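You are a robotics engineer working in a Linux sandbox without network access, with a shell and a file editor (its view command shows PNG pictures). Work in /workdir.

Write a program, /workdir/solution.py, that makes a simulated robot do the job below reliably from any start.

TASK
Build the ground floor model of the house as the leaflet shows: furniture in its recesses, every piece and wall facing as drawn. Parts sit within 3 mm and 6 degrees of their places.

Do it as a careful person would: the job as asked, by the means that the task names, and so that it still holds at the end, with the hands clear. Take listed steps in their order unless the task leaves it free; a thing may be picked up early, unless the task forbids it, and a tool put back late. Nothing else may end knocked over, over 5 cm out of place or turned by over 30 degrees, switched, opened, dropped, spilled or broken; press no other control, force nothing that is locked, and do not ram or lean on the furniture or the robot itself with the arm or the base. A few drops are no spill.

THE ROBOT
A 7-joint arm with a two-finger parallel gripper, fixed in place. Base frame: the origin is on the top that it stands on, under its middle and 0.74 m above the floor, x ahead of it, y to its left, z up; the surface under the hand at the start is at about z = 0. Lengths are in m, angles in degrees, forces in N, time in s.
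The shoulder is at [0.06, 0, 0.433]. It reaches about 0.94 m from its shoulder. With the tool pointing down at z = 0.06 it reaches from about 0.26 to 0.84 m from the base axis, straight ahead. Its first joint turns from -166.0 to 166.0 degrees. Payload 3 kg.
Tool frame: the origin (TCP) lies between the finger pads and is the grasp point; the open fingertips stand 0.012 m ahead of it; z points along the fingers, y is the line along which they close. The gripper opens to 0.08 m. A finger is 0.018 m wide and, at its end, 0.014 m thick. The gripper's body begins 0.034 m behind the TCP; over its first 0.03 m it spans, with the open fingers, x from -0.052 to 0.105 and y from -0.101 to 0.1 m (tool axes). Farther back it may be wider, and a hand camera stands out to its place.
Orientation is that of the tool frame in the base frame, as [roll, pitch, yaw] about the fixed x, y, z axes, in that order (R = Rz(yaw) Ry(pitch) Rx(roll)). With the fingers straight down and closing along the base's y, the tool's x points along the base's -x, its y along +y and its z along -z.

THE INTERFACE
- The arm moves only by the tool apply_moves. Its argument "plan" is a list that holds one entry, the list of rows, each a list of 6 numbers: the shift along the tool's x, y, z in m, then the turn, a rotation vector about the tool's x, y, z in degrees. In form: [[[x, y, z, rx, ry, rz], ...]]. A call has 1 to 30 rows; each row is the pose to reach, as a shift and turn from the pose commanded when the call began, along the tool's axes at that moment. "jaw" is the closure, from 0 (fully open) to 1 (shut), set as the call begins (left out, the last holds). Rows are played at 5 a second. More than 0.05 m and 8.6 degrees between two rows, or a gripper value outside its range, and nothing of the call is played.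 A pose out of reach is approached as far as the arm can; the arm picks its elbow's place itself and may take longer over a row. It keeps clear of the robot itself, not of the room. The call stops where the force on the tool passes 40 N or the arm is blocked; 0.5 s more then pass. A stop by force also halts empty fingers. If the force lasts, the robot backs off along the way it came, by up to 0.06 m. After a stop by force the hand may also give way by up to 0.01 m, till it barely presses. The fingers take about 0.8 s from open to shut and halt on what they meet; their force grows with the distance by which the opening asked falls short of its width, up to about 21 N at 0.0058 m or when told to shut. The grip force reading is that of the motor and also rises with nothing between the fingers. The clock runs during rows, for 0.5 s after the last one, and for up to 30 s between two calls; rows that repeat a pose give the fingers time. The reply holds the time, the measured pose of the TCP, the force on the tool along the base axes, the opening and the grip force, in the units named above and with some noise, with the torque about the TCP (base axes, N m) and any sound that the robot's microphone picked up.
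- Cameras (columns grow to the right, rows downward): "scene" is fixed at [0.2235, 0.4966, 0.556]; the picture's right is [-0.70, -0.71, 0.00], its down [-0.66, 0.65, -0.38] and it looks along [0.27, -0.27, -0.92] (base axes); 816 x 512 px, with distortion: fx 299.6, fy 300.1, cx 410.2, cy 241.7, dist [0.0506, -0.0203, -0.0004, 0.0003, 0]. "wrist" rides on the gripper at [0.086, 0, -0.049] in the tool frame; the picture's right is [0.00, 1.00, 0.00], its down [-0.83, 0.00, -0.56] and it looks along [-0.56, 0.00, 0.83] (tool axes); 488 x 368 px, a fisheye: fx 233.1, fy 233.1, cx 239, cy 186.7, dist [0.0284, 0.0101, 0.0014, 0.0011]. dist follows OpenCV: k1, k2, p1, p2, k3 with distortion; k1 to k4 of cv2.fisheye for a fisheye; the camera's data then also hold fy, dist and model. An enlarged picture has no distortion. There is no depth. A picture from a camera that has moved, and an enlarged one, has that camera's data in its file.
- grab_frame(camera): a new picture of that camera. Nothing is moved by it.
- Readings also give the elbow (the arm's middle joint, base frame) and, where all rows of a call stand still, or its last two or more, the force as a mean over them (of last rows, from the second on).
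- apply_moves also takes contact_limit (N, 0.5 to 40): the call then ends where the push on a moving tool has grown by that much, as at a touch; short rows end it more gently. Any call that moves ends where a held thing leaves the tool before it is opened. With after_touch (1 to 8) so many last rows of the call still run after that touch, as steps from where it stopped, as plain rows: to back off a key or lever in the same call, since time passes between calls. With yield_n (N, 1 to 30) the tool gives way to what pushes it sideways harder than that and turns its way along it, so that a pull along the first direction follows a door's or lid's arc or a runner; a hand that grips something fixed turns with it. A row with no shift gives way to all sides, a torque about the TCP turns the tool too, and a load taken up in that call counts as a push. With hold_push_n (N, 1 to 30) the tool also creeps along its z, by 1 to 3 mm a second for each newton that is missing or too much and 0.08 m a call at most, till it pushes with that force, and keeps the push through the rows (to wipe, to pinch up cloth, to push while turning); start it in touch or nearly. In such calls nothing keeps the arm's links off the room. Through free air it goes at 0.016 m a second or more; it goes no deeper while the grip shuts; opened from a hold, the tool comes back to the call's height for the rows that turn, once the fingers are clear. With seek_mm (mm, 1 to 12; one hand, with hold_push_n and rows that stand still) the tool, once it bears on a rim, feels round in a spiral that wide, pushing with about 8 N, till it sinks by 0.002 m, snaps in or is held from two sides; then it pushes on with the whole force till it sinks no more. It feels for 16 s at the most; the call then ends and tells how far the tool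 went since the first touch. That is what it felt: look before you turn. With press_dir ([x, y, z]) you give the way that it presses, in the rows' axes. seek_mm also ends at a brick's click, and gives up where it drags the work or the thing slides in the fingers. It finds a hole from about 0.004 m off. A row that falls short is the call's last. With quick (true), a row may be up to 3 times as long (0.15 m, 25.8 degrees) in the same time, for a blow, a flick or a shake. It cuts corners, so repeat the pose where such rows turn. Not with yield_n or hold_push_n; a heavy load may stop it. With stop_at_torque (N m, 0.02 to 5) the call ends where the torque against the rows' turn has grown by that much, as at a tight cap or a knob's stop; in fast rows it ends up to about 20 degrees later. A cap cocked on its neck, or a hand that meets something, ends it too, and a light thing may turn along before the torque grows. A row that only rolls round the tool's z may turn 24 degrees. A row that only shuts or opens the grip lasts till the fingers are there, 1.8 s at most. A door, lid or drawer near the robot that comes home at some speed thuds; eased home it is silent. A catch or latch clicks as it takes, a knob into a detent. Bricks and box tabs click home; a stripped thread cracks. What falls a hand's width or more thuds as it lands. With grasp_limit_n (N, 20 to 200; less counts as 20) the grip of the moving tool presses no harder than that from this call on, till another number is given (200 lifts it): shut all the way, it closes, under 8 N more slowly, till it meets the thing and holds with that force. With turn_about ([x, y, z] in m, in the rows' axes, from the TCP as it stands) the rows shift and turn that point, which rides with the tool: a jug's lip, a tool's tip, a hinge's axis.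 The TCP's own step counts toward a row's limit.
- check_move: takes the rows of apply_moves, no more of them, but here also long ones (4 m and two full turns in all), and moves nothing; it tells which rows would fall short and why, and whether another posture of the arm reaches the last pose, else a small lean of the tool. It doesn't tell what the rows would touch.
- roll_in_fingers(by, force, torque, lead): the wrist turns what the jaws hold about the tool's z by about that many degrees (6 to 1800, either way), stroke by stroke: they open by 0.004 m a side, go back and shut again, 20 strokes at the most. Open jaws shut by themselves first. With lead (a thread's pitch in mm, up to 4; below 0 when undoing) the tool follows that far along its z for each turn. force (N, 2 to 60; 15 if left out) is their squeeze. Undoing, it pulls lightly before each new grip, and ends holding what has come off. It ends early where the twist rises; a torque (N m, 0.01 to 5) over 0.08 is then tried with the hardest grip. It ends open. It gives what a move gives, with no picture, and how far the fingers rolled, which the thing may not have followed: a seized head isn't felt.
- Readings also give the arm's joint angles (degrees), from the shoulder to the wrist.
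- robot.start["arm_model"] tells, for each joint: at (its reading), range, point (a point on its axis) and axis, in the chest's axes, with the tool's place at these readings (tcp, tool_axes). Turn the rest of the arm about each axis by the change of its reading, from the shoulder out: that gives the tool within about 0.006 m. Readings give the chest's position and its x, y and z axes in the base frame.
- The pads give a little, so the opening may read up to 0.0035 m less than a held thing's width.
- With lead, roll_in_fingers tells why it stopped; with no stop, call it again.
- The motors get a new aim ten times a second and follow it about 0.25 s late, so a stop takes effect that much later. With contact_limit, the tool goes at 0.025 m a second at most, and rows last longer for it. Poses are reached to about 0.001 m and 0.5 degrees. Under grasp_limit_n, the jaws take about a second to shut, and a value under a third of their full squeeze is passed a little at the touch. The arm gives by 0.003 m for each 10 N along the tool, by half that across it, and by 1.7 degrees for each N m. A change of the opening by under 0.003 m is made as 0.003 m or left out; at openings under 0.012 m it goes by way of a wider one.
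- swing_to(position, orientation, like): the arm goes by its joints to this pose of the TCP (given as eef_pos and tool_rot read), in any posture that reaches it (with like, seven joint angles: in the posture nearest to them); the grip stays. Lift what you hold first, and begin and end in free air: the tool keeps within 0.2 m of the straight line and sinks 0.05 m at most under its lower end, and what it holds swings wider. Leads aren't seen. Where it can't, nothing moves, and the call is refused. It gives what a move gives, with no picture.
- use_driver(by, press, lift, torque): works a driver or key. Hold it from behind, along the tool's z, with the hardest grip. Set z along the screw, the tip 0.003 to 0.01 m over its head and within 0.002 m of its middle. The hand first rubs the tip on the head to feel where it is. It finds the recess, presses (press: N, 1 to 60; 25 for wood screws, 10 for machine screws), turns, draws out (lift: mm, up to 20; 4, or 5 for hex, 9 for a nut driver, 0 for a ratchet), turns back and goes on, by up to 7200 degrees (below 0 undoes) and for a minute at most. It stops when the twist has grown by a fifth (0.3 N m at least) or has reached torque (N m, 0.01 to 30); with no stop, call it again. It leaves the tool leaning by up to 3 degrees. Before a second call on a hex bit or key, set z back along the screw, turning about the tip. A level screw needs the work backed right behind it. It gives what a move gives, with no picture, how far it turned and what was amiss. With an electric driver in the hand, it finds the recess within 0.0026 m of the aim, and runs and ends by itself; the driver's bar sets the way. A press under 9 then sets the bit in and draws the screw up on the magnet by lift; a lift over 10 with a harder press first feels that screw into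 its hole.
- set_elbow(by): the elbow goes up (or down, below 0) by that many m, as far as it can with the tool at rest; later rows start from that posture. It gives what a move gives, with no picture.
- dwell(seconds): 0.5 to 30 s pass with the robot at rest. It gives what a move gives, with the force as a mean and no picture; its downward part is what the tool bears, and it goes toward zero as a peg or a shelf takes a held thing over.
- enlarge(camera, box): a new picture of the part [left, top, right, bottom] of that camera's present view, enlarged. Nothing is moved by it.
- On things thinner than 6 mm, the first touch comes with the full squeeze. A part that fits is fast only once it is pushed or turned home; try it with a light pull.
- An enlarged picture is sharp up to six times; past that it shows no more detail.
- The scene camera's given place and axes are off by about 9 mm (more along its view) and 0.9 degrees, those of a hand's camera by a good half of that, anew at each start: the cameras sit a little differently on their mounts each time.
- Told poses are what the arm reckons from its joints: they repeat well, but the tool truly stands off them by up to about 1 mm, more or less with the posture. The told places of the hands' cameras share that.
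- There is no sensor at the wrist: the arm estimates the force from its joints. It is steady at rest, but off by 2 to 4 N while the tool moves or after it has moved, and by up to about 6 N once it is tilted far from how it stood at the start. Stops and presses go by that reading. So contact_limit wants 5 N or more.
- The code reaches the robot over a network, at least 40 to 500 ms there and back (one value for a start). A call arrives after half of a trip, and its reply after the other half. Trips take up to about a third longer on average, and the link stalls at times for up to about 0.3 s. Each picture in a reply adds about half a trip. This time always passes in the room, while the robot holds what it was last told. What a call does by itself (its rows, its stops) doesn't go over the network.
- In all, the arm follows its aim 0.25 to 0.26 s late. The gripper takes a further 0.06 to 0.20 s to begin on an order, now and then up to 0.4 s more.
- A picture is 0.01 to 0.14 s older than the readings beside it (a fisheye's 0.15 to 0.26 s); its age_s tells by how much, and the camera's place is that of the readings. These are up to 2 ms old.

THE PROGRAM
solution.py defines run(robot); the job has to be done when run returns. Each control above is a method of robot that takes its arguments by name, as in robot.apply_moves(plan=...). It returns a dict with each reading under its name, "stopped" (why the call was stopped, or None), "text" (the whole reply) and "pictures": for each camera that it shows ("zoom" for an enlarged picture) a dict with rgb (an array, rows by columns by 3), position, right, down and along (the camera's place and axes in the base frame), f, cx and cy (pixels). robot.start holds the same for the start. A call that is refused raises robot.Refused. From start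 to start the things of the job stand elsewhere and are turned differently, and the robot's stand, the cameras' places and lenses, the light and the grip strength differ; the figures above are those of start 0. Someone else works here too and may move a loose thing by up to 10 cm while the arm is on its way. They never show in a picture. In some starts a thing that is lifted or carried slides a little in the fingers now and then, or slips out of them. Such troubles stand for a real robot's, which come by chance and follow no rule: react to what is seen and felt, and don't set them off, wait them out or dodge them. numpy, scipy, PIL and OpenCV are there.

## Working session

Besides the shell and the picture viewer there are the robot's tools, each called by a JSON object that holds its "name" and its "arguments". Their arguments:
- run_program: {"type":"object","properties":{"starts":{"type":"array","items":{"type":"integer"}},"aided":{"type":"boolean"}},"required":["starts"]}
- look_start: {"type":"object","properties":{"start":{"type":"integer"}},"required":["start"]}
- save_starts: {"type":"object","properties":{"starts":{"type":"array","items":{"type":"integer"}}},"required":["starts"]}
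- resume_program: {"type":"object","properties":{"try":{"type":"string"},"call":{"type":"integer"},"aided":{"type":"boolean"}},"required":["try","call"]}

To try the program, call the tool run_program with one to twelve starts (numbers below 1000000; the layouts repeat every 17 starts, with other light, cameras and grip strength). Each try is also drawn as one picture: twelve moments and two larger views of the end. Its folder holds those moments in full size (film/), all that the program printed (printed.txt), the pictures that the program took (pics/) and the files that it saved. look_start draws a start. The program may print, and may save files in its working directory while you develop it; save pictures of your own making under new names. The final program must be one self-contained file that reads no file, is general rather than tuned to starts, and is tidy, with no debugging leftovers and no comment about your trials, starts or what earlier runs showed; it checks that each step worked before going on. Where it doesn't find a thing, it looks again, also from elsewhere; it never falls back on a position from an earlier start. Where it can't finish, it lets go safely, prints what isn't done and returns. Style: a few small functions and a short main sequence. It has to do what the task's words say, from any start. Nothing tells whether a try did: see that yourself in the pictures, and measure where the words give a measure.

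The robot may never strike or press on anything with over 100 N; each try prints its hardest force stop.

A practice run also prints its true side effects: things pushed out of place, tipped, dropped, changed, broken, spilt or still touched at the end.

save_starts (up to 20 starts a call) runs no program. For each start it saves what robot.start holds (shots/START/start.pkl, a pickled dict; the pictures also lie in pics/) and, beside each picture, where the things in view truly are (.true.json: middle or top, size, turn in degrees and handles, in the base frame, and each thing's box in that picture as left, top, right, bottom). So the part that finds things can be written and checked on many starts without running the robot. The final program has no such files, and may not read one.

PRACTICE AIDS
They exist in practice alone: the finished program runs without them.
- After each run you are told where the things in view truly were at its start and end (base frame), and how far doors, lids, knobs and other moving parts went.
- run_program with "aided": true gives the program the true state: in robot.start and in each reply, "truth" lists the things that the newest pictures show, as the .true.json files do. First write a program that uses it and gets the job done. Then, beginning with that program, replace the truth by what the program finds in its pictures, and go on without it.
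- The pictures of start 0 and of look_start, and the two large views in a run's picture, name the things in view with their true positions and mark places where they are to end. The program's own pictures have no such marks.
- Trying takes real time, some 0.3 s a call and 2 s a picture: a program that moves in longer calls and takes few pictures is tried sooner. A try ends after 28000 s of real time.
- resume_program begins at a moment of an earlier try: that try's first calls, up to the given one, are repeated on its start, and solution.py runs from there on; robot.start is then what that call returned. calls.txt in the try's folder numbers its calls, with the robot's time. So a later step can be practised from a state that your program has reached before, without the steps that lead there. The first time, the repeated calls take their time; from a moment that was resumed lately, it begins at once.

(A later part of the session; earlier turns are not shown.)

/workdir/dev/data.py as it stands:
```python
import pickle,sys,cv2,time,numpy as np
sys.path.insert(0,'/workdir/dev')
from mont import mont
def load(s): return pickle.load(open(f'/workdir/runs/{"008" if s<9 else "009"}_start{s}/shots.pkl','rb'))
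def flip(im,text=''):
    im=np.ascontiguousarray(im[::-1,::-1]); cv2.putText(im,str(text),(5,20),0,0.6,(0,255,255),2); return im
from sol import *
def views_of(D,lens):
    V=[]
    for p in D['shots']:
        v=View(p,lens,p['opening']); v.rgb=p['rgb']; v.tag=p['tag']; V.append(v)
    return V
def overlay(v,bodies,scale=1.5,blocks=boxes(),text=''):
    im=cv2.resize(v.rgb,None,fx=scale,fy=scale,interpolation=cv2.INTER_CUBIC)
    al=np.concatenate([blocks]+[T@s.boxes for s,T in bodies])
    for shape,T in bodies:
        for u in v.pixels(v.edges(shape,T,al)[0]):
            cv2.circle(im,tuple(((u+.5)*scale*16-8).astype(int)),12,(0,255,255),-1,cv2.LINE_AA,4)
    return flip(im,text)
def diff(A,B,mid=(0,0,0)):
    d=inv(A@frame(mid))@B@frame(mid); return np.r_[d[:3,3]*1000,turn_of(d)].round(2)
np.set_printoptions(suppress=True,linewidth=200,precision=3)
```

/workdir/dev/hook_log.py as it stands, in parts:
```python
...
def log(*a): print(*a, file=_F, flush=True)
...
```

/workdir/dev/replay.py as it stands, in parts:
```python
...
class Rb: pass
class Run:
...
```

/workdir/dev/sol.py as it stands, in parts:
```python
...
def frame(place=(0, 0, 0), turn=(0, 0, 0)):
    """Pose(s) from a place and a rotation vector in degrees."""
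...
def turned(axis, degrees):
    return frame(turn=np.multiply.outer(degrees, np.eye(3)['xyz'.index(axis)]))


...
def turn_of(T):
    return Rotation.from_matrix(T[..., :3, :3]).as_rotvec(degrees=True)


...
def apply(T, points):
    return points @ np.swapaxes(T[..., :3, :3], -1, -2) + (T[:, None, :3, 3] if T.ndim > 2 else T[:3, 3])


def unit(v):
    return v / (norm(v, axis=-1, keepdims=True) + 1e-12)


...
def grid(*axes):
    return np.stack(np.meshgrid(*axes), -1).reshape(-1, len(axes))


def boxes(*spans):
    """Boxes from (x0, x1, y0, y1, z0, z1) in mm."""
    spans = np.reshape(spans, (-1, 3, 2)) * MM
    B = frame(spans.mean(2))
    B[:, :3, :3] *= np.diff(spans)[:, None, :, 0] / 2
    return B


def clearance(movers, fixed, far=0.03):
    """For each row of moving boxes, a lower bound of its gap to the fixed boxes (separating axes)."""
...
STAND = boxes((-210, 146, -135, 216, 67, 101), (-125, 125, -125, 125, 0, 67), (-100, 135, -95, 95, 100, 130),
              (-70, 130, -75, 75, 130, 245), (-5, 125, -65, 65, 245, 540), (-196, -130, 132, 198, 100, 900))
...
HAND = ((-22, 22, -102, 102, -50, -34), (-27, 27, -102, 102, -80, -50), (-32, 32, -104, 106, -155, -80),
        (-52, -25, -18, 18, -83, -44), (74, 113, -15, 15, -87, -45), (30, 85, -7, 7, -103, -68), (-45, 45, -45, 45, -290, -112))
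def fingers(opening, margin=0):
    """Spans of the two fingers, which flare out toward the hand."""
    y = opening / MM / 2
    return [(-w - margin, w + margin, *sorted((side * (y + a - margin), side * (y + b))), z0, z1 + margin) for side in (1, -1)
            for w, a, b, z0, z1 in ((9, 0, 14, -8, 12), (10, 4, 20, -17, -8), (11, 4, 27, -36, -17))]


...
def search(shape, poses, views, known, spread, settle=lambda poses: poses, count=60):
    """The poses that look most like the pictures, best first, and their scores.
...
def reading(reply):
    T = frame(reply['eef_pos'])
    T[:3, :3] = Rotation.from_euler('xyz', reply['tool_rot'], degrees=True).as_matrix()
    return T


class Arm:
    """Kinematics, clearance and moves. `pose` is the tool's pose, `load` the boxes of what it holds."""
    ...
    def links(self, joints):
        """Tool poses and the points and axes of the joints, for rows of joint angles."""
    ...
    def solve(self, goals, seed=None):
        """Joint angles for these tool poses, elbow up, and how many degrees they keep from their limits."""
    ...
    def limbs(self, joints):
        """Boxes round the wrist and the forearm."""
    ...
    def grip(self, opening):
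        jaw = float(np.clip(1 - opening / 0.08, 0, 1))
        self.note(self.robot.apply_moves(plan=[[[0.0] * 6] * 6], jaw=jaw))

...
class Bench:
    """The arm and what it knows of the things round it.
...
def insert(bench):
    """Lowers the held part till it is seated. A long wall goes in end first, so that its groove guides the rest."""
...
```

View /workdir/pics/a.png

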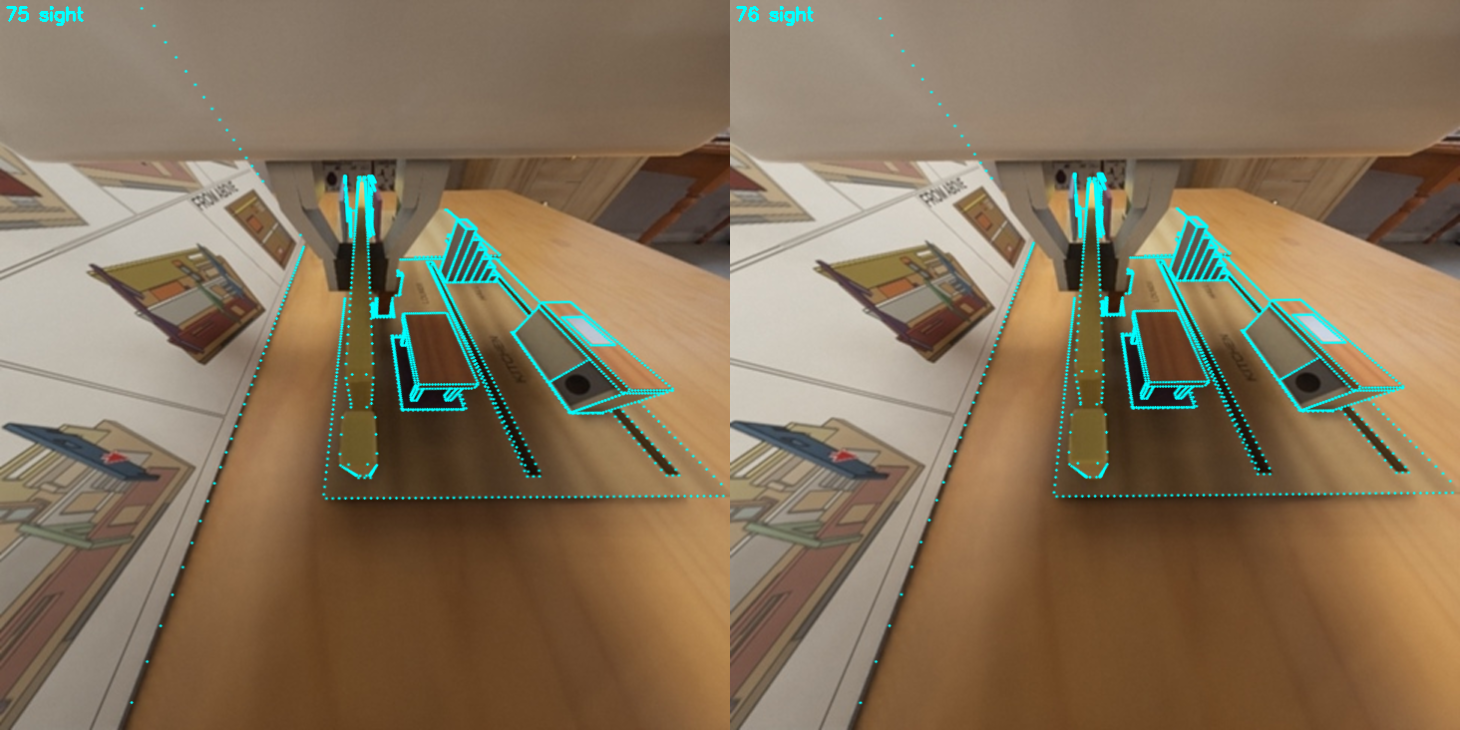

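```bash
cd /workdir && cut -c1-190 runs/018_start25/log.txt | grep -v "'jaw'\|large\|contact_limit': 7\|is_seated\|seated True\|fit sight" | sed -n '1,100p'
```

```text
  mount [-6.8 -2.8 -6.1  0.1 -0.1 -0. ] cast [4.59 0.2  0.29] base [352.3 223.6  -0.1  -0.   -0.1 -82.7]
  recognise table [12, 13] 0.32 0.02 [174.4  85.5  16.1] yaw -57.5 tilt 0.3
  recognise table [12, 13, 14] 0.32 0.02 [174.2  85.4  15.8] yaw -57.6 tilt 0.5
  recognise staircase [15, 16] 0.42 0.27 [649.8  92.9  26.6] yaw -95.6 tilt 0.4
  recognise sofa [17, 18] 0.18 0.16 [155.7 225.4  27.9] yaw -101.5 tilt 80.7
  recognise sofa [17, 18, 19] 0.12 0.11 [155.7 225.4  27.9] yaw -101.6 tilt 80.9
  recognise sofa [20, 21] 0.20 0.19 [100.2 188.5  38.1] yaw -90.3 tilt 150.9
  recognise sofa [20, 21, 22] 0.20 0.19 [ 89.  197.4  33.4] yaw -174.6 tilt 152.3
  recognise sofa [23, 24] 0.41 0.23 [765.7 155.5  26.3] yaw 54.1 tilt 1.7
  recognise kitchen [25, 26] 0.40 0.30 [198.1 199.4  25.1] yaw -103.2 tilt 0.5
  recognise cabinet [27, 28] 0.49 0.29 [660.2 198.8  37.7] yaw 84.5 tilt 0.4
>> sofa call 108 real 353
  plan sofa final c3.4 tilt 2 0 w48.0 o55.0 a276 [ 0.  0. 22.] in [-1.  0. 50.] up [ 0.  0. 50.] 7s
    fit approach sofa v [29] q 0.63 [-0.7  0.3 -0.9  1.7  0.7 -0.3]
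    fit approach sofa v [29, 23, 24] q 0.56 [-0.6 -0.1 -0.7  0.3  0.5 -0.4]
    #112 apply_moves {'contact_limit': 8} F [0.5, -0.7, -0.3] w65.1   
    steer [-0.3  0.  -0.2  0.3 -0.2 -0. ]
    #124 apply_moves {'contact_limit': 6} F [0.2, -0.8, 1.9] w47.6 [-0.3 -0.2  2.   0.3 -0.2 -0. ] stopped in row 6: touch 
== sofa None cpu 8
>> table call 127 real 407
  plan table PARK c27.0 tilt 53 52 w30.0 o60.0 a30 [10.  1. 29.] in [ 37. -15.  30.] up [ 0.  0. 50.] 26s
    fit approach table v [33] q 0.04 [-0.3  1.   0.1 -0.1 -0.  -0.1]
  !! take it has moved
  !! install it has moved
>> table call 131 real 458
  recognise table [34, 35] 0.05 0.04 [154.4  80.5  28.7] yaw 88.7 tilt 144.2
  recognise table [38, 39] 0.35 0.02 [175.8 -11.1  15.6] yaw 122.4 tilt 0.3
  recognise table [38, 39, 40] 0.36 0.02 [175.9 -11.1  15.7] yaw -57.6 tilt 0.2
  find_again table True [174.  85.  16.] cpu 7
  plan table PARK c17.5 tilt 53 53 w56.0 o72.0 a72 [ 0. -0. 29.] in [38. 12. 30.] up [ 0.  0. 50.] 12s
    fit approach table v [41] q 0.86 [-0.2  0.2  0.3 -0.4  0.1  0.1]
    fit approach table v [41, 38, 39, 40] q 0.67 [-0.1  0.1  0.   0.1  0.  -0. ]
    #168 apply_moves {'contact_limit': 8} F [-1.1, -2.5, 2.3] w79.8   
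    #170 apply_moves {} F [-1.2, -2.4, 2.3] w60.5 [ -18.8 -327.7    1.1   -0.    -0.1   30.8] out of reach, approached as far as the arm can: row 1 (row 1: the arm would meet the robot 
  !! take it did not come free
  !! install it did not come free
    #171 apply_moves {} F [-1.1, -2.4, 2.3] w60.5 [ -18.8 -327.7    1.1   -0.    -0.1   30.8] out of reach, approached as far as the arm can: row 1 (row 1: the arm would meet the robot 
    #172 apply_moves {} F [-0.9, -2.4, 1.6] w60.5 [ -18.9 -327.6    2.1   -0.    -0.1   30.8] out of reach, approached as far as the arm can: row 1 (row 1: the arm would meet the robot 
    #173 apply_moves {} F [-1.1, -2.2, 3.0] w55.3 [ -19.7 -325.3  -11.1   -0.1    0.4   31.2] stops so far: 1, the hardest at 41 N stopped in row 3: the force on the tool passed its li 
  !! put the arm was stopped on its way
  !! empty_hand the arm was stopped on its way
    #174 apply_moves {} F [-1.9, -1.9, 1.1] w54.9 [ -19.6 -325.5    8.4   -0.1    0.3   31.3] out of reach, approached as far as the arm can: row 3 (row 3: the arm would meet the robot 
    #175 apply_moves {} F [1.5, -4.0, 1.1] w54.9 [ -14.6 -319.5  117.5   -0.4   -0.4   31.4] out of reach, approached as far as the arm can: row 9 (row 9: the arm would meet the robot 
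    #176 apply_moves {} F [-1.3, -3.3, 1.4] w54.9 [ -14.3 -320.8   77.3   -0.3   -0.5   31.4] stops so far: 1, the hardest at 41 N 
  !! put the arm was stopped on its way
  !! empty_hand the arm was stopped on its way
    #177 apply_moves {} F [-1.0, -3.0, 1.5] w54.9 [ -14.5 -320.6   99.8   -0.3   -0.5   31.4] stops so far: 1, the hardest at 41 N 
    #178 apply_moves {} F [-0.8, -1.9, 1.1] w54.9 [-0.5 -0.4 81.   0.  -0.2  0.2] stops so far: 1, the hardest at 41 N 
    #182 apply_moves {'contact_limit': 6} F [-1.5, -0.8, 2.0] w54.9 [-0.3  0.1 -5.6 -0.2  0.2  0.1] stops so far: 1, the hardest at 41 N 
    #184 apply_moves {} F [-1.2, -2.2, 1.1] w72.1  stops so far: 1, the hardest at 41 N 
    #185 apply_moves {} F [0.0, -3.8, 0.4] w72.1  stops so far: 1, the hardest at 41 N 
    #186 swing_to {} F [0.1, -2.4, 0.7] w72.1  stops so far: 1, the hardest at 41 N 
    #187 dwell {'seconds': 0.5} F [-0.1, -2.4, 0.4] w72.1  stops so far: 1, the hardest at 41 N 
    #189 apply_moves {} F [-0.6, -1.9, 0.8] w72.1  stops so far: 1, the hardest at 41 N 
    #190 apply_moves {} F [0.4, -1.1, 1.0] w72.1  stops so far: 1, the hardest at 41 N 
    #191 swing_to {} F [0.3, -0.5, -1.3] w72.1  stops so far: 1, the hardest at 41 N 
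    #192 dwell {'seconds': 0.5} F [0.3, -0.6, -1.3] w72.1  stops so far: 1, the hardest at 41 N 
    fit review base v [44, 45] q 0.79 [ 0.4 -0.3 -0.1 -0.1 -0.   0.1]
  review: missing ['table', 'cabinet', 'kitchen', 'staircase', 'lounge wall', 'spine wall', 'front door wall', 'kitchen wall', 'patio door wall', 'gable wall']
>> table call 193 real 599
    #194 apply_moves {} F [0.5, -1.7, 0.7] w72.1  stops so far: 1, the hardest at 41 N 
    #196 apply_moves {} F [-0.6, 0.6, -0.5] w72.1  stops so far: 1, the hardest at 41 N 
    #197 swing_to {} F [-0.7, -0.5, 0.1] w72.1  stops so far: 1, the hardest at 41 N 
    #198 dwell {'seconds': 0.5} F [-0.7, -0.5, 0.1] w72.1  stops so far: 1, the hardest at 41 N 
  recognise table [46, 47] 0.43 0.11 [501.  -17.5  15.7] yaw -103.5 tilt 0.2
  seated False
  plan table final c6.4 tilt 0 0 w56.0 o63.0 a72 [ 0.  2. 27.] in [-0.  0. 50.] up [ 0.  0. 50.] 1s
    #201 apply_moves {} F [0.1, -1.0, 0.6] w72.1  stops so far: 1, the hardest at 41 N 
    #202 apply_moves {} F [-1.0, -1.4, 0.9] w72.1  stops so far: 1, the hardest at 41 N 
    #203 swing_to {} F [0.6, -1.6, 1.3] w72.1  stops so far: 1, the hardest at 41 N 
    #204 dwell {'seconds': 0.5} F [0.5, -1.2, 1.6] w72.1  stops so far: 1, the hardest at 41 N 
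    fit approach table v [48] q 0.79 [-0.6  0.4 -0.6 -0.   0.1 -0.1]
    fit approach table v [48, 46, 47] q 0.70 [-0.1  0.   0.   0.   0.1 -0. ]
    #206 apply_moves {'contact_limit': 8} F [1.2, 0.1, 0.2] w72.1  stops so far: 1, the hardest at 41 N 
    #208 apply_moves {} F [-0.5, -0.1, -0.2] w55.3 [305.7  83.3  36.7   0.2   0.  -20.6] stops so far: 1, the hardest at 41 N 
    #209 apply_moves {} F [-0.6, 0.2, 0.2] w55.3 [ 0.2  0.9 80.6 -0.1  0.3  0.1] stops so far: 1, the hardest at 41 N 
    #214 apply_moves {} F [0.1, 0.4, 0.6] w55.3 [-0.2  0.3  5.7  0.   0.   0.1] stops so far: 1, the hardest at 41 N 
    #215 apply_moves {} F [-0.2, -0.2, 1.0] w55.3 [-0.5  0.4  6.4  0.   0.   0.1] stops so far: 1, the hardest at 41 N 
    #216 apply_moves {} F [0.0, -0.4, 0.7] w55.3 [ 0.1 -0.2  5.7  0.   0.   0.1] stops so far: 1, the hardest at 41 N 
    steer [ 0.1 -0.2 -0.3  0.   0.   0.1]
    #217 apply_moves {'contact_limit': 6} F [0.8, -1.3, 0.9] w55.3 [ 0.2 -0.3  1.   0.   0.   0.1] stops so far: 1, the hardest at 41 N stopped in row 7: touch 
    #219 apply_moves {} F [-1.0, -0.6, 0.5] w63.3  stops so far: 1, the hardest at 41 N 
== table None cpu 5
>> cabinet call 220 real 651
  plan cabinet final c2.5 tilt 0 0 w15.8 o22.8 a252 [ 0.  0. 51.] in [ 0. -0. 50.] up [ 0.  0. 50.] 6s
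    #222 apply_moves {} F [0.2, 0.0, 0.1] w33.3  stops so far: 1, the hardest at 41 N 
    fit approach cabinet v [52] q 0.81 [ 0.3 -0.7 -0.5 -0.4  0.2 -0.4]
    fit approach cabinet v [52, 27, 28] q 0.65 [ 0.1 -0.1 -0.2 -0.3  0.1 -0.8]
    #224 apply_moves {'contact_limit': 8} F [0.8, 0.0, 0.7] w33.3  stops so far: 1, the hardest at 41 N 
    #226 apply_moves {} F [0.8, -0.7, -0.8] w15.7 [ 45.6 243.8  44.6   0.    0.1 166.4] stops so far: 1, the hardest at 41 N 
    #227 apply_moves {} F [-0.5, -0.4, -0.1] w15.7 [  5.1 116.4  65.7   0.2   0.1 -86.2] stops so far: 1, the hardest at 41 N 
    #228 apply_moves {} F [0.1, -0.5, -0.2] w15.7 [-0.7  0.1 80.2  0.1  0.2 -0.2] stops so far: 1, the hardest at 41 N 
    #229 swing_to {} F [-1.1, -0.8, -0.3] w15.7 [-0.9 -0.  80.2 -0.   0.2 -0.4] stops so far: 1, the hardest at 41 N 
    #230 dwell {'seconds': 0.5} F [-1.2, -0.8, -0.4] w15.7 [-0.8 -0.  80.1 -0.   0.2 -0.4] stops so far: 1, the hardest at 41 N 
    #235 apply_moves {} F [0.8, -1.0, 0.7] w15.7 [-0.1 -0.   5.6 -0.1  0.1  0.1] stops so far: 1, the hardest at 41 N 
    steer [-0.1 -0.  -0.4 -0.1  0.1  0.1]
    #236 apply_moves {'contact_limit': 6} F [0.5, 0.2, 0.5] w15.7 [ 0.  -0.4  0.6 -0.1  0.1  0.1] stops so far: 1, the hardest at 41 N stopped in row 7: touch 
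    #238 apply_moves {} F [0.0, -0.3, 0.8] w22.7  stops so far: 1, the hardest at 41 N 
== cabinet None cpu 6
>> kitchen call 239 real 705
```

```bash
cd /workdir && cat > /tmp/a.py <<'E'
import sys; sys.path.insert(0,'/workdir/dev')
from replay import *
R=Run('018_start25')
for e in R.L['events']:
    if 166<=e[0]<=178: print(e[0],e[2],' | '.join(l for l in e[3].split('\n') if re.match('eef|tool|joint a|elbow|out|stop',l))[:420])
E
python3 /tmp/a.py; grep -l "would meet" runs/*/log.txt | head -20
```

```text
166 {} eef_pos: [0.2131, 0.0014, 0.0593] | tool_rot: [-179.8, -52.4, -162.6] | joint angles: [-4.6, 34.9, 7.6, 155.1, -22.1, 44.6, 9.8] | elbow: [0.3079, -0.0091, 0.646]
168 {'contact_limit': 8} eef_pos: [0.1772, -0.0105, 0.0306] | tool_rot: [-179.9, -52.6, -163.0] | joint angles: [-3.0, 41.5, 3.1, 156.7, -26.5, 36.4, 12.5] | elbow: [0.3308, -0.0102, 0.6152]
169 {'jaw': 1.0} eef_pos: [0.1773, -0.0105, 0.0306] | tool_rot: [-179.9, -52.6, -163.0] | joint angles: [-3.0, 41.5, 3.1, 156.7, -26.5, 36.4, 12.5] | elbow: [0.3308, -0.0102, 0.6152]
170 {} eef_pos: [0.1773, -0.0104, 0.0306] | tool_rot: [-179.9, -52.6, -163.0] | joint angles: [-3.0, 41.5, 3.1, 156.7, -26.5, 36.4, 12.5] | elbow: [0.3308, -0.0102, 0.6152] | out of reach, approached as far as the arm can: row 1 (row 1: the arm would meet the robot's body; short by 0.003 m and 0.0 degrees)
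171 {} eef_pos: [0.1773, -0.0104, 0.0306] | tool_rot: [-179.9, -52.6, -163.0] | joint angles: [-3.0, 41.5, 3.1, 156.7, -26.5, 36.4, 12.5] | elbow: [0.3308, -0.0102, 0.6152] | out of reach, approached as far as the arm can: row 1 (row 1: the arm would meet the robot's body; short by 0.008 m and 0.0 degrees)
172 {} eef_pos: [0.1774, -0.0103, 0.0316] | tool_rot: [-179.9, -52.6, -163.0] | joint angles: [-3.0, 41.3, 3.1, 156.8, -26.4, 36.5, 12.5] | elbow: [0.33, -0.0099, 0.6161] | out of reach, approached as far as the arm can: row 1 (row 1: the arm would meet the robot's body; short by 0.012 m and 0.0 degrees)
173 {} eef_pos: [0.1798, -0.0096, 0.0184] | tool_rot: [179.3, -52.7, -161.9] | joint angles: [-2.6, 44.2, 2.8, 154.7, -26.8, 35.9, 12.3] | elbow: [0.3392, -0.0079, 0.6021] | stops so far: 1, the hardest at 41 N | stopped in row 3: the force on the tool passed its limit at 41 N (the readings are from after the stop); the commanded pose is now the measured one
174 {} eef_pos: [0.1795, -0.0097, 0.0379] | tool_rot: [179.4, -52.7, -161.9] | joint angles: [-3.3, 39.9, 3.7, 157.2, -26.0, 37.7, 11.5] | elbow: [0.3259, -0.0101, 0.623] | out of reach, approached as far as the arm can: row 3 (row 3: the arm would meet the robot's body; short by 0.004 m and 0.0 degrees) | stops so far: 1, the hardest at 41 N
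175 {} eef_pos: [0.1857, -0.0141, 0.147] | tool_rot: [-179.4, -53.0, -162.8] | joint angles: [-6.4, 12.2, 10.1, 167.2, -16.0, 54.3, 2.8] | elbow: [0.207, -0.002, 0.725] | out of reach, approached as far as the arm can: row 9 (row 9: the arm would meet the robot's body; short by 0.012 m and 0.0 degrees) | stops so far: 1, the hardest at 41 N
176 {} eef_pos: [0.1843, -0.0145, 0.1068] | tool_rot: [-179.3, -52.9, -162.8] | joint angles: [-5.4, 23.0, 7.2, 164.1, -20.9, 47.2, 6.9] | elbow: [0.2592, -0.0088, 0.6919] | stops so far: 1, the hardest at 41 N
177 {} eef_pos: [0.1845, -0.0143, 0.1293] | tool_rot: [-179.3, -52.9, -162.8] | joint angles: [-6.1, 17.0, 8.8, 166.1, -18.2, 50.9, 4.7] | elbow: [0.231, -0.005, 0.712] | stops so far: 1, the hardest at 41 N
178 {} eef_pos: [0.505, -0.0215, 0.1105] | tool_rot: [-179.8, -52.5, 166.4] | joint angles: [-12.4, 46.5, 7.3, 102.8, 1.6, 83.1, 7.9] | elbow: [0.341, -0.0511, 0.5909] | stops so far: 1, the hardest at 41 N
runs/018_start18/log.txt
runs/018_start25/log.txt
dev/hook_log.py:55:            if n not in ('enlarge', 'check_move'):
```

```bash
cd /workdir && cat > dev/hook_body.py <<'E'

# ======== development hook: where does the robot refuse to go near itself
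import pickle
def run(robot):
    bench = Bench(robot); arm = bench.arm; R = np.random.default_rng(1); n = 30000
    P = np.c_[R.uniform(0.0, 0.33, n), R.uniform(-0.3, 0.36, n), R.uniform(0.02, 0.2, n)]
    T = frame(P) @ turned('z', R.uniform(-180, 180, n)) @ turned('y', 180 - R.uniform(0, 60, n)) @ turned('z', R.uniform(-180, 180, n))
    g = clearance(T[:, None] @ boxes(*HAND, *fingers(0.04)), STAND, 0.05)
    T = T[(g > -0.003) & (g < 0.032)][:2500]
    j, s = arm.solve(T); ok = (s > 3) & (clearance(arm.limbs(j), STAND, 0.05) > 0.0)
    T, j = T[ok][:500], j[ok][:500]; out = []
    arm.grip(0.04)
    for k, (G, q) in enumerate(zip(T, j)):
        way = np.linspace(arm.joints, arm.solve((frame(unit(G[:3, 3] * [1, 1, 0]) * 0.08 + [0, 0, 0.08]) @ G)[None], q)[0][0], 8)[1:]
        rows = inv(arm.pose) @ np.r_[arm.links(way)[0], [frame(unit(G[:3, 3] * [1, 1, 0]) * 0.04) @ G, G]]
        try:
            r = robot.check_move(plan=[np.c_[rows[:, :3, 3], turn_of(rows)].tolist()])
            out.append((G, q, r['text']))
            if k < 6: print(sorted(r), r['text'])
        except robot.Refused as e:
            print('refused', e)
    pickle.dump(out, open('body.pkl', 'wb'))
E
./build body
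```

```text
(no output)
```

{"name": "run_program", "arguments": {"starts": [0]}}

```text
start 0: the program ran to its end; ended at 172 s after 501 calls; force stops 0; side effects: none; picture: runs/019_start0/film.png
truly, at the start (base frame, m): model base middle [0.433, 0.259, 0.009], turned 93.0 degrees; front door wall middle [0.104, 0.322, 0.04], turned -2.0 degrees; spine wall middle [0.106, 0.372, 0.04], turned -2.0 degrees; lounge wall middle [0.108, 0.422, 0.04], turned -2.0 degrees; kitchen wall middle [0.681, 0.308, 0.036], turned -2.0 degrees; patio door wall middle [0.683, 0.358, 0.036], turned -2.0 degrees; gable wall middle [0.685, 0.408, 0.036], turned -2.0 degrees; model table middle [0.042, 0.244, 0.023], turned -2.0 degrees; model kitchen middle [0.204, 0.121, 0.017], turned -44.0 degrees; model cabinet middle [0.658, 0.139, 0.029], turned -65.0 degrees; model sofa middle [0.779, 0.154, 0.02], turned -10.0 degrees; model staircase middle [0.78, 0.224, 0.034], turned -6.0 degrees; parts board middle [0.68, 0.303, 0.009], turned -2.0 degrees; leaflet middle [0.419, 0.578, 0.133], turned 2.0 degrees
truly, at the end (base frame, m): model base middle [0.433, 0.259, 0.009], turned 93.0 degrees; front door wall middle [0.104, 0.322, 0.04], turned -2.0 degrees; spine wall middle [0.106, 0.372, 0.04], turned -2.0 degrees; lounge wall middle [0.108, 0.422, 0.04], turned -2.0 degrees; kitchen wall middle [0.681, 0.308, 0.036], turned -2.0 degrees; patio door wall middle [0.683, 0.358, 0.036], turned -2.0 degrees; gable wall middle [0.685, 0.408, 0.036], turned -2.0 degrees; model table middle [0.042, 0.244, 0.023], turned -2.0 degrees; model kitchen middle [0.204, 0.121, 0.017], turned -44.0 degrees; model cabinet middle [0.658, 0.139, 0.029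], turned -65.0 degrees; model sofa middle [0.779, 0.154, 0.02], turned -10.0 degrees; model staircase middle [0.78, 0.224, 0.034], turned -6.0 degrees; parts board middle [0.68, 0.303, 0.009], turned -2.0 degrees; leaflet middle [0.419, 0.578, 0.133], turned 2.0 degrees
['every row is in reach', 'pictures', 'stopped', 'text'] every row is in reach
['every row is in reach', 'pictures', 'stopped', 'text'] every row is in reach
['every row is in reach', 'pictures', 'stopped', 'text'] every row is in reach
['every row is in reach', 'pictures', 'stopped', 'text'] every row is in reach
['pictures', 'stopped', 'text', 'would fall short'] would fall short: row 9 (row 9: the arm would meet the robot's body; short by 0.004 m and 0.0 degrees; no clear posture reaches the last pose from here; it does with the tool turned by [-14.0, 2.0, 6.0] degrees about the base axes)
['every row is in reach', 'pictures', 'stopped', 'text'] every row is in reach
```

```bash
cd /workdir && ./build log && cat > /tmp/a.py <<'E'
import sys; sys.path.insert(0,'/workdir/dev')
from replay import *
O=pickle.load(open('runs/019_start0/body.pkl','rb'))
r=Rb(); r.start=pickle.load(open('/workdir/shots/0/start.pkl','rb')); A=Arm(r)
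T=np.array([o[0] for o in O]); J=np.array([o[1] for o in O]); bad=np.array(['robot' in o[2] for o in O]); other=np.array(['short' in o[2] for o in O])&~bad
print(len(O),bad.sum(),other.sum(),[o[2][:150] for o,b in zip(O,other) if b][:3])
H=np.concatenate([T[:,None]@boxes(*HAND,*fingers(0.04)),A.limbs(J)],1)
G=np.array([[clearance(H[:,k:k+1],STAND[s:s+1],0.06) for s in range(len(STAND))] for k in range(H.shape[1])]).transpose(2,0,1)*1e3
g=G.min((1,2))
for lo in range(-3,32,4): m=(g>=lo)&(g<lo+4)&~other; print(lo,m.sum(),bad[m].sum())
ok=~bad&~other
print('min gap among OK, rows movers, cols stand'); print(G[ok].min(0).round())
names='b1 b2 b3 box cam strut l7 f f f f f f wrist fore'.split()
for i in np.flatnonzero(bad)[:60]:
    o=np.argsort(G[i].ravel())[:3]; print(i,[(names[k//6],int(k%6),round(G[i].ravel()[k])) for k in o],re.search('short by ([\d.]+)',O[i][2]).group(1),re.search('row \d+',O[i][2]).group(0))
E
python3 /tmp/a.py 2>&1 | grep -v Warn
```

```text
  o=np.argsort(G[i].ravel())[:3]; print(i,[(names[k//6],int(k%6),round(G[i].ravel()[k])) for k in o],re.search('short by ([\d.]+)',O[i][2]).group(1),re.search('row \d+',O[i][2]).group(0))
  o=np.argsort(G[i].ravel())[:3]; print(i,[(names[k//6],int(k%6),round(G[i].ravel()[k])) for k in o],re.search('short by ([\d.]+)',O[i][2]).group(1),re.search('row \d+',O[i][2]).group(0))
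500 64 22 ['would fall short: row 6, 7, 8, 9 (row 6: joint 5, 6 at its end (1 is at the shoulder); short by 0.005 m and 20.0 degrees; another posture of the arm r', 'would fall short: row 5, 6, 7, 9 (row 5: joint 2, 7 at its end (1 is at the shoulder); short by 0.004 m and 46.0 degrees; another posture of the arm r', 'would fall short: row 7, 8, 9 (row 7: joint 7 at its end (1 is at the shoulder); short by 0.006 m and 47.0 degrees; another posture of the arm reaches']
-3 48 9
1 58 9
5 69 9
9 52 5
13 54 14
17 49 5
21 60 5
25 52 3
29 36 5
min gap among OK, rows movers, cols stand
[[-2. 12. -2.  0. 18. 50.]
 [-2. 12.  1.  4. 31. 36.]
 [-2.  8. -1. -1. 11.  1.]
 [ 1. 24. 17. 25. 56. 60.]
 [-3. 22. -3.  1.  6. 28.]
 [19. 48. 18. 25. 42. 55.]
 [ 5. 36. 14.  0.  7.  1.]
 [ 0.  3.  7.  3. 51. 60.]
 [-1. 14. 15. 18. 48. 60.]
 [-1. 20. 21. 24. 51. 60.]
 [-0. 19. 16.  8. 45. 60.]
 [-2. 28. 33. 21. 39. 60.]
 [-0. 28. 34. 27. 37. 60.]
 [50. 60. 36.  0.  5.  4.]
 [60. 60. 60. 60.  4. 27.]]
4 [('b1', 2, -3), ('b1', 3, 4), ('b2', 3, 6)] 0.004 row 9
9 [('b1', 0, 14), ('b2', 0, 19), ('b3', 0, 30)] 0.024 row 6
36 [('b1', 0, 24), ('b2', 0, 37), ('f', 0, 41)] 0.014 row 5
45 [('b3', 0, 17), ('l7', 0, 18), ('l7', 3, 27)] 0.031 row 8
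48 [('f', 0, -1), ('f', 0, 12), ('f', 0, 17)] 0.02 row 6
57 [('f', 0, 14), ('f', 0, 14), ('f', 0, 15)] 0.008 row 6
60 [('fore', 4, 13), ('wrist', 4, 14), ('l7', 4, 23)] 0.015 row 9
83 [('f', 0, 30), ('f', 0, 50), ('f', 0, 52)] 0.013 row 6
86 [('b1', 0, 19), ('f', 0, 20), ('f', 0, 21)] 0.015 row 5
98 [('f', 0, 2), ('f', 0, 15), ('box', 0, 18)] 0.014 row 9
107 [('box', 0, 23), ('b2', 0, 24), ('b1', 0, 25)] 0.009 row 6
118 [('l7', 5, 15), ('fore', 4, 24), ('wrist', 4, 48)] 0.014 row 6
127 [('box', 0, 10), ('b2', 0, 24), ('b1', 0, 27)] 0.014 row 5
128 [('f', 0, 28), ('b1', 0, 30), ('f', 0, 37)] 0.026 row 6
131 [('f', 0, 6), ('f', 0, 10), ('f', 0, 24)] 0.013 row 6
134 [('b2', 0, 6), ('b1', 0, 6), ('wrist', 4, 19)] 0.038 row 7
137 [('box', 0, 25), ('b2', 0, 26), ('b1', 0, 27)] 0.011 row 5
148 [('f', 0, 2), ('b1', 0, 8), ('f', 0, 9)] 0.017 row 7
149 [('f', 0, -2), ('f', 0, 8), ('f', 0, 13)] 0.007 row 9
172 [('f', 0, 24), ('f', 0, 26), ('f', 0, 34)] 0.011 row 6
178 [('fore', 5, 11), ('b1', 0, 31), ('b2', 0, 42)] 0.025 row 4
209 [('b1', 0, 22), ('b2', 0, 35), ('f', 0, 43)] 0.021 row 6
211 [('f', 0, 32), ('f', 0, 35), ('f', 0, 51)] 0.011 row 5
221 [('box', 0, 8), ('l7', 5, 8), ('f', 0, 20)] 0.003 row 6
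223 [('b2', 0, 2), ('b3', 0, 3), ('b1', 0, 9)] 0.009 row 7
225 [('f', 0, 12), ('f', 0, 29), ('b1', 0, 34)] 0.019 row 6
235 [('box', 0, 15), ('l7', 5, 28), ('l7', 0, 36)] 0.04 row 7
237 [('box', 0, 27), ('wrist', 4, 39), ('fore', 4, 44)] 0.005 row 6
247 [('b3', 0, 14), ('b2', 0, 34), ('b1', 0, 54)] 0.018 row 9
255 [('b1', 0, 6), ('b2', 0, 22), ('f', 0, 49)] 0.02 row 7
262 [('cam', 0, 20), ('fore', 4, 30), ('f', 2, 36)] 0.013 row 6
277 [('box', 0, 1), ('b2', 0, 17), ('b1', 0, 21)] 0.009 row 5
279 [('box', 0, 30), ('b1', 0, 45), ('b2', 0, 47)] 0.01 row 5
280 [('wrist', 5, 10), ('fore', 5, 12), ('box', 0, 30)] 0.016 row 6
287 [('l7', 5, 8), ('b2', 0, 44), ('b1', 0, 45)] 0.011 row 7
305 [('f', 0, 16), ('f', 0, 21), ('fore', 4, 23)] 0.013 row 5
307 [('cam', 0, 8), ('f', 3, 18), ('fore', 4, 28)] 0.03 row 6
309 [('f', 0, 31), ('f', 0, 41), ('fore', 4, 42)] 0.009 row 7
310 [('b1', 0, 5), ('b2', 0, 13), ('b3', 0, 39)] 0.015 row 7
318 [('cam', 3, 15), ('cam', 2, 23), ('wrist', 4, 41)] 0.01 row 9
323 [('b1', 0, 13), ('f', 0, 24), ('b2', 0, 25)] 0.008 row 5
341 [('cam', 0, -2), ('f', 0, -1), ('b1', 0, 2)] 0.021 row 5
351 [('b1', 0, 18), ('b2', 0, 28), ('b3', 0, 53)] 0.018 row 6
354 [('cam', 0, 16), ('f', 0, 20), ('f', 0, 31)] 0.023 row 7
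358 [('b3', 0, 14), ('b2', 0, 19), ('b1', 0, 23)] 0.018 row 7
362 [('f', 0, 12), ('f', 0, 14), ('f', 0, 23)] 0.017 row 5
363 [('b2', 0, 16), ('b1', 0, 20), ('b3', 0, 24)] 0.014 row 6
373 [('cam', 0, 18), ('f', 0, 23), ('b1', 0, 26)] 0.009 row 6
375 [('cam', 3, 3), ('cam', 2, 4), ('b2', 0, 10)] 0.004 row 9
387 [('b1', 0, 30), ('fore', 5, 31), ('b2', 0, 41)] 0.023 row 4
388 [('b1', 0, 5), ('b2', 0, 21), ('b3', 0, 51)] 0.017 row 7
403 [('f', 0, -2), ('f', 0, 2), ('f', 0, 6)] 0.027 row 7
413 [('box', 0, 8), ('b1', 0, 16), ('b3', 3, 16)] 0.003 row 6
425 [('f', 0, 2), ('box', 0, 11), ('b1', 0, 13)] 0.034 row 9
426 [('b1', 0, 21), ('b2', 0, 33), ('b3', 0, 58)] 0.015 row 6
429 [('b1', 0, 14), ('b2', 0, 16), ('f', 0, 26)] 0.012 row 5
430 [('l7', 4, -3), ('l7', 3, 17), ('b3', 3, 34)] 0.007 row 8
450 [('l7', 5, 0), ('b1', 0, 5), ('b2', 0, 13)] 0.009 row 5
456 [('f', 0, 8), ('f', 0, 15), ('f', 0, 15)] 0.024 row 6
459 [('box', 0, 3), ('b2', 0, 11), ('b1', 0, 13)] 0.01 row 6
```

```bash
cd /workdir && cat > /tmp/a.py <<'E'
import sys; sys.path.insert(0,'/workdir/dev')
from replay import *
O=pickle.load(open('runs/019_start0/body.pkl','rb'))
r=Rb(); r.start=pickle.load(open('/workdir/shots/0/start.pkl','rb')); A=Arm(r)
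T=np.array([o[0] for o in O]); J=np.array([o[1] for o in O]); ok=np.array(['every' in o[2] for o in O])
last=np.array([bool(re.match(r'would fall short: row 9 \(',o[2])) and 'robot' in o[2] for o in O])
H=T[:,None]@boxes(*HAND,*fingers(0.04))
def pose(p,e): return reading(dict(eef_pos=p,tool_rot=e))
extra=[pose([0.1773,-0.0104,0.0336],[-179.9,-52.6,-163.0])@boxes(*HAND,*fingers(0.06)), pose([0.254,-0.005,0.08],[-179.4,-23.2,85.8])@boxes(*HAND,*fingers(0.026)), pose([0.1795,-0.0097,0.042],[179.4,-52.7,-161.9])@boxes(*HAND,*fingers(0.06))]
names='b1 b2 b3 box cam strut l7 f f f f f f wrist fore'.split()
pts=grid(*[np.linspace(-1,1,9)]*3)
for B,t in [(H[i],O[i][2][25:200]) for i in np.flatnonzero(last)]+[(e,'real') for e in extra]:
    res=[]
    for k,b in enumerate(B):
        p=apply(b,pts); half=norm(STAND[:,:3,:3],axis=1); d=norm(np.maximum(abs(p[:,None]-STAND[:,:3,3])-half,0),axis=2); i,s=np.unravel_index(d.argmin(),d.shape); res.append((round(d.min()*1e3),names[k],int(s),(p[i]*1e3).round().tolist()))
    print(sorted(res)[:2],t[35:75])
E
python3 /tmp/a.py 2>&1 | grep -v Warn; ls runs/018_start25/film | head -3
```

```text
[(0, 'b1', 2, [133.0, 46.0, 129.0]), (6, 'b2', 3, [136.0, 56.0, 140.0])] 's body; short by 0.004 m and 0.0 degree
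[(23, 'l7', 4, [148.0, 20.0, 351.0]), (39, 'box', 2, [168.0, -112.0, 143.0])] 's body; short by 0.015 m and 0.0 degree
[(2, 'f', 0, [47.0, 203.0, 103.0]), (15, 'f', 0, [64.0, 231.0, 80.0])] 's body; short by 0.014 m and 0.0 degree
[(0, 'f', 0, [19.0, 216.0, 99.0]), (8, 'f', 0, [60.0, 222.0, 107.0])] 's body; short by 0.007 m and 0.0 degree
[(16, 'b3', 0, [153.0, 230.0, 105.0]), (41, 'b2', 0, [180.0, 239.0, 80.0])] 's body; short by 0.018 m and 0.0 degree
[(15, 'cam', 3, [145.0, -9.0, 152.0]), (46, 'strut', 3, [176.0, -12.0, 171.0])] 's body; short by 0.01 m and 0.0 degrees
[(3, 'cam', 3, [133.0, -50.0, 162.0]), (13, 'b2', 0, [158.0, -138.0, 101.0])] 's body; short by 0.004 m and 0.0 degree
[(2, 'f', 0, [27.0, 183.0, 103.0]), (12, 'box', 0, [86.0, 224.0, 109.0])] 's body; short by 0.034 m and 0.0 degree
[(4, 'b1', 3, [134.0, -16.0, 143.0]), (9, 'b2', 3, [139.0, -5.0, 154.0])] 's body; short by 0.016 m and 0.0 degree
[(0, 'b1', 2, [134.0, -19.0, 117.0]), (9, 'b2', 2, [144.0, -23.0, 132.0])] 's body; short by 0.005 m and 0.0 degree
[(11, 'cam', 3, [141.0, -6.0, 151.0]), (14, 'b1', 0, [160.0, 91.0, 72.0])] 
[(5, 'b1', 0, [150.0, -31.0, 104.0]), (14, 'b2', 2, [149.0, -48.0, 130.0])] 
[(14, 'cam', 3, [144.0, -6.0, 159.0]), (16, 'b1', 0, [162.0, 91.0, 81.0])] 
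00_0s.png
01_37s.png
02_96s.png
```

View /workdir/start0/pics/000_scene.png

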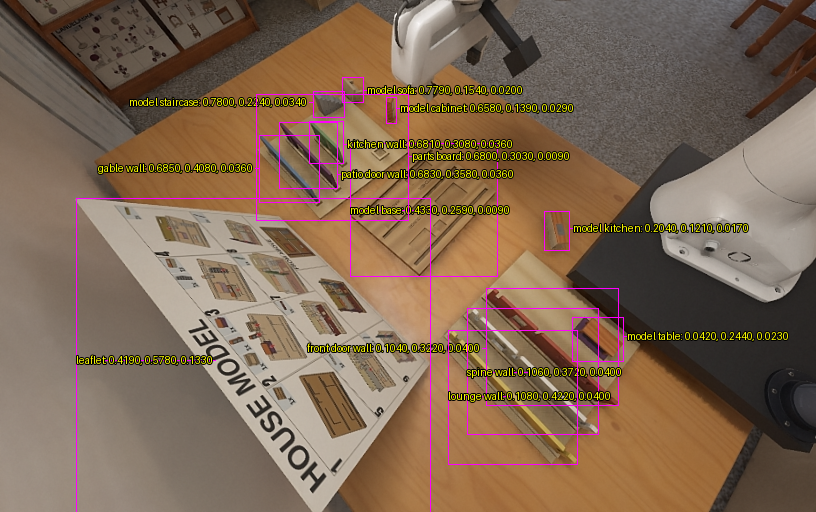

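```bash
cd /workdir && cat > /tmp/a.py <<'E'
import json,glob
for s in range(17):
    f=sorted(glob.glob(f'shots/{s}/pics/*scene*.true.json'))[0]; J=json.load(open(f))
    if s==0: print(json.dumps(J)[:700])
    L=J if isinstance(J,list) else J.get('things',J)
    D={t['name']:t for t in L}
    k=[k for k in L[0] if 'turn' in k][0]
    print(s,[ (n[:7],D[n][k]) for n in D if 'wall' in n or 'board' in n or 'leaf' in n or 'base' in n])
E
python3 /tmp/a.py
```

```text
{"time_s": 0.0, "things": [{"name": "model base", "centre": [0.433, 0.259, 0.009], "size": [0.244, 0.19, 0.018], "yaw": 93.0, "tilt": 0, "foot_top_z": [0.0, 0.018], "box": [350, 143, 497, 276]}, {"name": "front door wall", "centre": [0.104, 0.322, 0.04], "size": [0.226, 0.006, 0.063], "yaw": -2.0, "tilt": 0, "foot_top_z": [0.008, 0.071], "box": [486, 288, 618, 405]}, {"name": "spine wall", "centre": [0.106, 0.372, 0.04], "size": [0.226, 0.006, 0.063], "yaw": -2.0, "tilt": 0, "foot_top_z": [0.008, 0.071], "box": [467, 308, 598, 434]}, {"name": "lounge wall", "centre": [0.108, 0.422, 0.04], "size": [0.226, 0.006, 0.063], "yaw": -2.0, "tilt": 0, "foot_top_z": [0.008, 0.071], "box": [448, 330, 5Traceback (most recent call last):
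  File "/tmp/a.py", line 7, in <module>
    k=[k for k in L[0] if 'turn' in k][0]
      ~~~~~~~~~~~~~~~~~~~~~~~~~~~~~~~~^^^
IndexError: list index out of range
```

```bash
cd /workdir && sed -i "s/k=\[k for k in L\[0\] if 'turn' in k\]\[0\]/k='yaw'/; /if s==0/d" /tmp/a.py && python3 /tmp/a.py
```

```text
0 [('model b', 93.0), ('front d', -2.0), ('spine w', -2.0), ('lounge ', -2.0), ('kitchen', -2.0), ('patio d', -2.0), ('gable w', -2.0), ('parts b', -2.0), ('leaflet', 2.0)]
1 [('model b', -131.0), ('front d', -158.0), ('spine w', -158.0), ('lounge ', -158.0), ('kitchen', -136.0), ('patio d', -136.0), ('gable w', -136.0), ('parts b', -158.0)]
2 [('model b', -6.0), ('front d', 0.0), ('spine w', 0.0), ('lounge ', 0.0), ('kitchen', 0.0), ('patio d', 0.0), ('gable w', 0.0), ('parts b', 0.0)]
3 [('model b', 49.0), ('front d', -126.0), ('spine w', -126.0), ('lounge ', -126.0), ('kitchen', -135.0), ('patio d', -135.0), ('gable w', -135.0), ('parts b', -126.0), ('leaflet', -132.0)]
4 [('model b', -75.0), ('front d', -7.0), ('spine w', -7.0), ('lounge ', -7.0), ('kitchen', -1.0), ('patio d', -1.0), ('gable w', -1.0), ('leaflet', -3.0), ('parts b', -1.0)]
5 [('model b', -86.0), ('front d', -81.0), ('spine w', -81.0), ('lounge ', -81.0), ('kitchen', -91.0), ('patio d', -91.0), ('gable w', -91.0), ('parts b', -91.0), ('leaflet', -90.0)]
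6 [('model b', 78.0), ('front d', 1.0), ('spine w', 1.0), ('lounge ', 1.0), ('kitchen', 1.0), ('patio d', 1.0), ('gable w', 1.0), ('parts b', 1.0), ('leaflet', 2.0)]
7 [('model b', -89.0), ('front d', 0.0), ('spine w', 0.0), ('lounge ', 0.0), ('kitchen', -2.0), ('patio d', -2.0), ('gable w', -2.0), ('parts b', 0.0), ('leaflet', -2.0)]
8 [('model b', -83.0), ('front d', -1.0), ('spine w', -1.0), ('lounge ', -1.0), ('kitchen', -1.0), ('patio d', -1.0), ('gable w', -1.0), ('parts b', -1.0)]
9 [('model b', 3.0), ('front d', 3.0), ('spine w', 3.0), ('lounge ', 3.0), ('kitchen', 0.0), ('patio d', 0.0), ('gable w', 0.0), ('parts b', 0.0), ('leaflet', 2.0)]
10 [('model b', -179.0), ('front d', 0.0), ('spine w', 0.0), ('lounge ', 0.0), ('kitchen', 0.0), ('patio d', 0.0), ('gable w', 0.0), ('leaflet', 6.0), ('parts b', 0.0)]
11 [('model b', 0.0), ('front d', 6.0), ('spine w', 6.0), ('lounge ', 6.0), ('kitchen', -2.0), ('patio d', -2.0), ('gable w', -2.0), ('leaflet', -1.0), ('parts b', 6.0)]
12 [('model b', -2.0), ('front d', 11.0), ('spine w', 11.0), ('lounge ', 11.0), ('kitchen', 1.0), ('patio d', 1.0), ('gable w', 1.0), ('leaflet', 1.0), ('parts b', 1.0)]
13 [('model b', -4.0), ('front d', -10.0), ('spine w', -10.0), ('lounge ', -10.0), ('kitchen', -2.0), ('patio d', -2.0), ('gable w', -2.0)]
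14 [('model b', 0.0), ('front d', -13.0), ('spine w', -13.0), ('lounge ', -13.0), ('kitchen', -1.0), ('patio d', -1.0), ('gable w', -1.0)]
15 [('model b', -176.0), ('front d', -61.0), ('spine w', -61.0), ('lounge ', -61.0), ('kitchen', -90.0), ('patio d', -90.0), ('gable w', -90.0), ('parts b', -90.0), ('leaflet', -90.0)]
16 [('model b', 89.0), ('front d', -12.0), ('spine w', -12.0), ('lounge ', -12.0), ('kitchen', 4.0), ('patio d', 4.0), ('gable w', 4.0), ('parts b', -12.0), ('leaflet', 1.0)]
```

```bash
cd /workdir && cat > /tmp/st.py <<'E'
import glob,re,sys,collections
S=collections.defaultdict(list)
for f in sorted(glob.glob('runs/0*/log.txt')):
    run=f.split('/')[1]
    if run[:3]<sys.argv[1]: continue
    name=None; st=False
    for l in open(f):
        if l.startswith('>>'): name=l[3:l.index(' call')]
        if l.strip().startswith('steer'): st=True
        if st and "'contact_limit': 6" in l:
            m=re.search(r'w[\d.]+ \[([^\]]*)\]',l); st=False
            if m: v=[float(x) for x in m.group(1).split()]; S[name].append((run[1:3]+'/'+run[9:],v[0],v[1],v[2]))
for n,v in S.items(): print(n,len(v),' '.join('%s(%.1f %.1f %.1f)'%x if x[3]>3 else '%.1f'%x[3] for x in v))
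E
python3 /tmp/st.py 014
```

```text
sofa 22 1.7 1.5 1.6 1.6 16/3(-0.1 -0.2 4.6) 16/3(-0.3 0.5 4.3) 1.6 2.8 2.7 2.1 1.6 1.2 2.0 18/29(0.0 0.4 5.1) 18/29(0.3 -0.1 4.9) 18/29(0.6 0.6 5.7) 18/29(0.5 0.4 5.2) 18/29(1.1 0.7 5.6) 18/29(0.1 -0.2 4.0) 18/29(0.3 0.1 4.3) 1.5 2.0
table 13 1.5 1.1 16/0(-0.4 0.3 3.4) 0.8 0.6 16/3(0.2 -0.1 3.7) 1.2 2.2 0.7 0.8 1.0 0.9 1.1
cabinet 21 0.1 15/3(0.1 0.1 3.2) 2.3 0.7 0.9 0.0 0.5 16/5(-0.4 0.6 4.3) 16/5(-0.3 0.7 4.7) 1.4 0.8 18/24(-0.0 0.2 4.9) 18/24(-0.1 -0.1 5.0) 18/24(0.3 0.2 4.7) 18/24(-0.2 0.8 5.0) 18/24(-0.3 0.1 4.8) 1.3 0.6 0.9 18/47(0.3 0.2 3.5) 0.5
kitchen 15 0.8 1.0 0.8 0.6 0.7 1.1 0.9 18/25(-0.4 0.2 3.9) 18/25(-0.3 0.6 4.5) 18/25(-0.8 0.0 4.4) 18/25(-0.2 -0.7 3.4) 18/25(-1.3 -0.4 3.9) 0.5 0.8 2.3
staircase 11 0.6 1.3 1.2 0.4 1.3 2.0 2.2 1.9 18/29(0.3 0.1 3.2) 2.1 1.3
lounge wall 30 15/3(-0.3 -0.3 3.2) 15/3(0.6 -0.1 3.4) 2.7 0.2 0.9 16/5(1.6 0.9 9.0) 1.3 0.6 -0.2 17/3(0.0 -0.0 3.7) 18/18(0.6 0.6 4.6) 2.6 0.1 18/29(-0.5 0.1 7.4) 18/29(-0.9 0.3 8.1) 18/29(-1.2 0.4 8.5) 18/29(-0.2 0.7 8.6) 18/29(-1.0 -0.1 8.2) 18/29(-0.6 -0.2 7.1) 18/29(0.6 0.8 8.1) 18/29(-0.9 -0.7 7.4) 18/29(0.1 -0.1 8.0) 18/29(0.5 0.5 8.2) 18/29(-0.8 0.5 6.7) 18/29(0.4 -0.8 4.4) 18/29(0.3 0.0 7.8) 18/29(-0.4 0.2 8.4) 18/29(-1.1 0.5 8.9) 0.5 0.7
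spine wall 27 15/3(0.4 0.1 4.5) 15/3(-0.2 -0.0 5.2) 15/3(0.7 0.7 5.2) 15/3(0.8 -0.1 5.2) 15/3(1.0 0.5 4.3) 15/3(0.4 -0.1 5.3) 15/3(0.4 -0.2 5.6) 15/3(0.7 0.4 5.1) 15/3(0.1 0.2 6.0) 15/3(0.2 0.7 6.0) 15/3(0.5 0.6 6.1) 15/3(1.0 -0.5 6.2) 15/3(0.3 0.4 5.9) 15/3(-0.4 0.4 6.0) 15/3(0.2 -0.4 6.6) 15/3(0.6 0.2 5.8) 15/3(-0.5 -0.2 6.3) 15/3(0.6 0.0 5.9) 15/3(0.2 -0.1 6.1) 15/3(1.0 0.3 5.3) 0.4 1.0 0.5 1.9 -0.3 1.4 0.7
front door wall 8 0.1 -0.5 16/5(-0.1 0.6 4.9) 0.1 1.6 -0.2 0.5 0.1
kitchen wall 8 0.0 0.5 1.6 0.6 0.5 0.8 0.7 0.3
patio door wall 7 0.3 0.0 -0.3 0.1 -0.2 0.1 -0.8
gable wall 7 0.3 0.3 0.1 1.0 -0.1 -0.2 0.1
```

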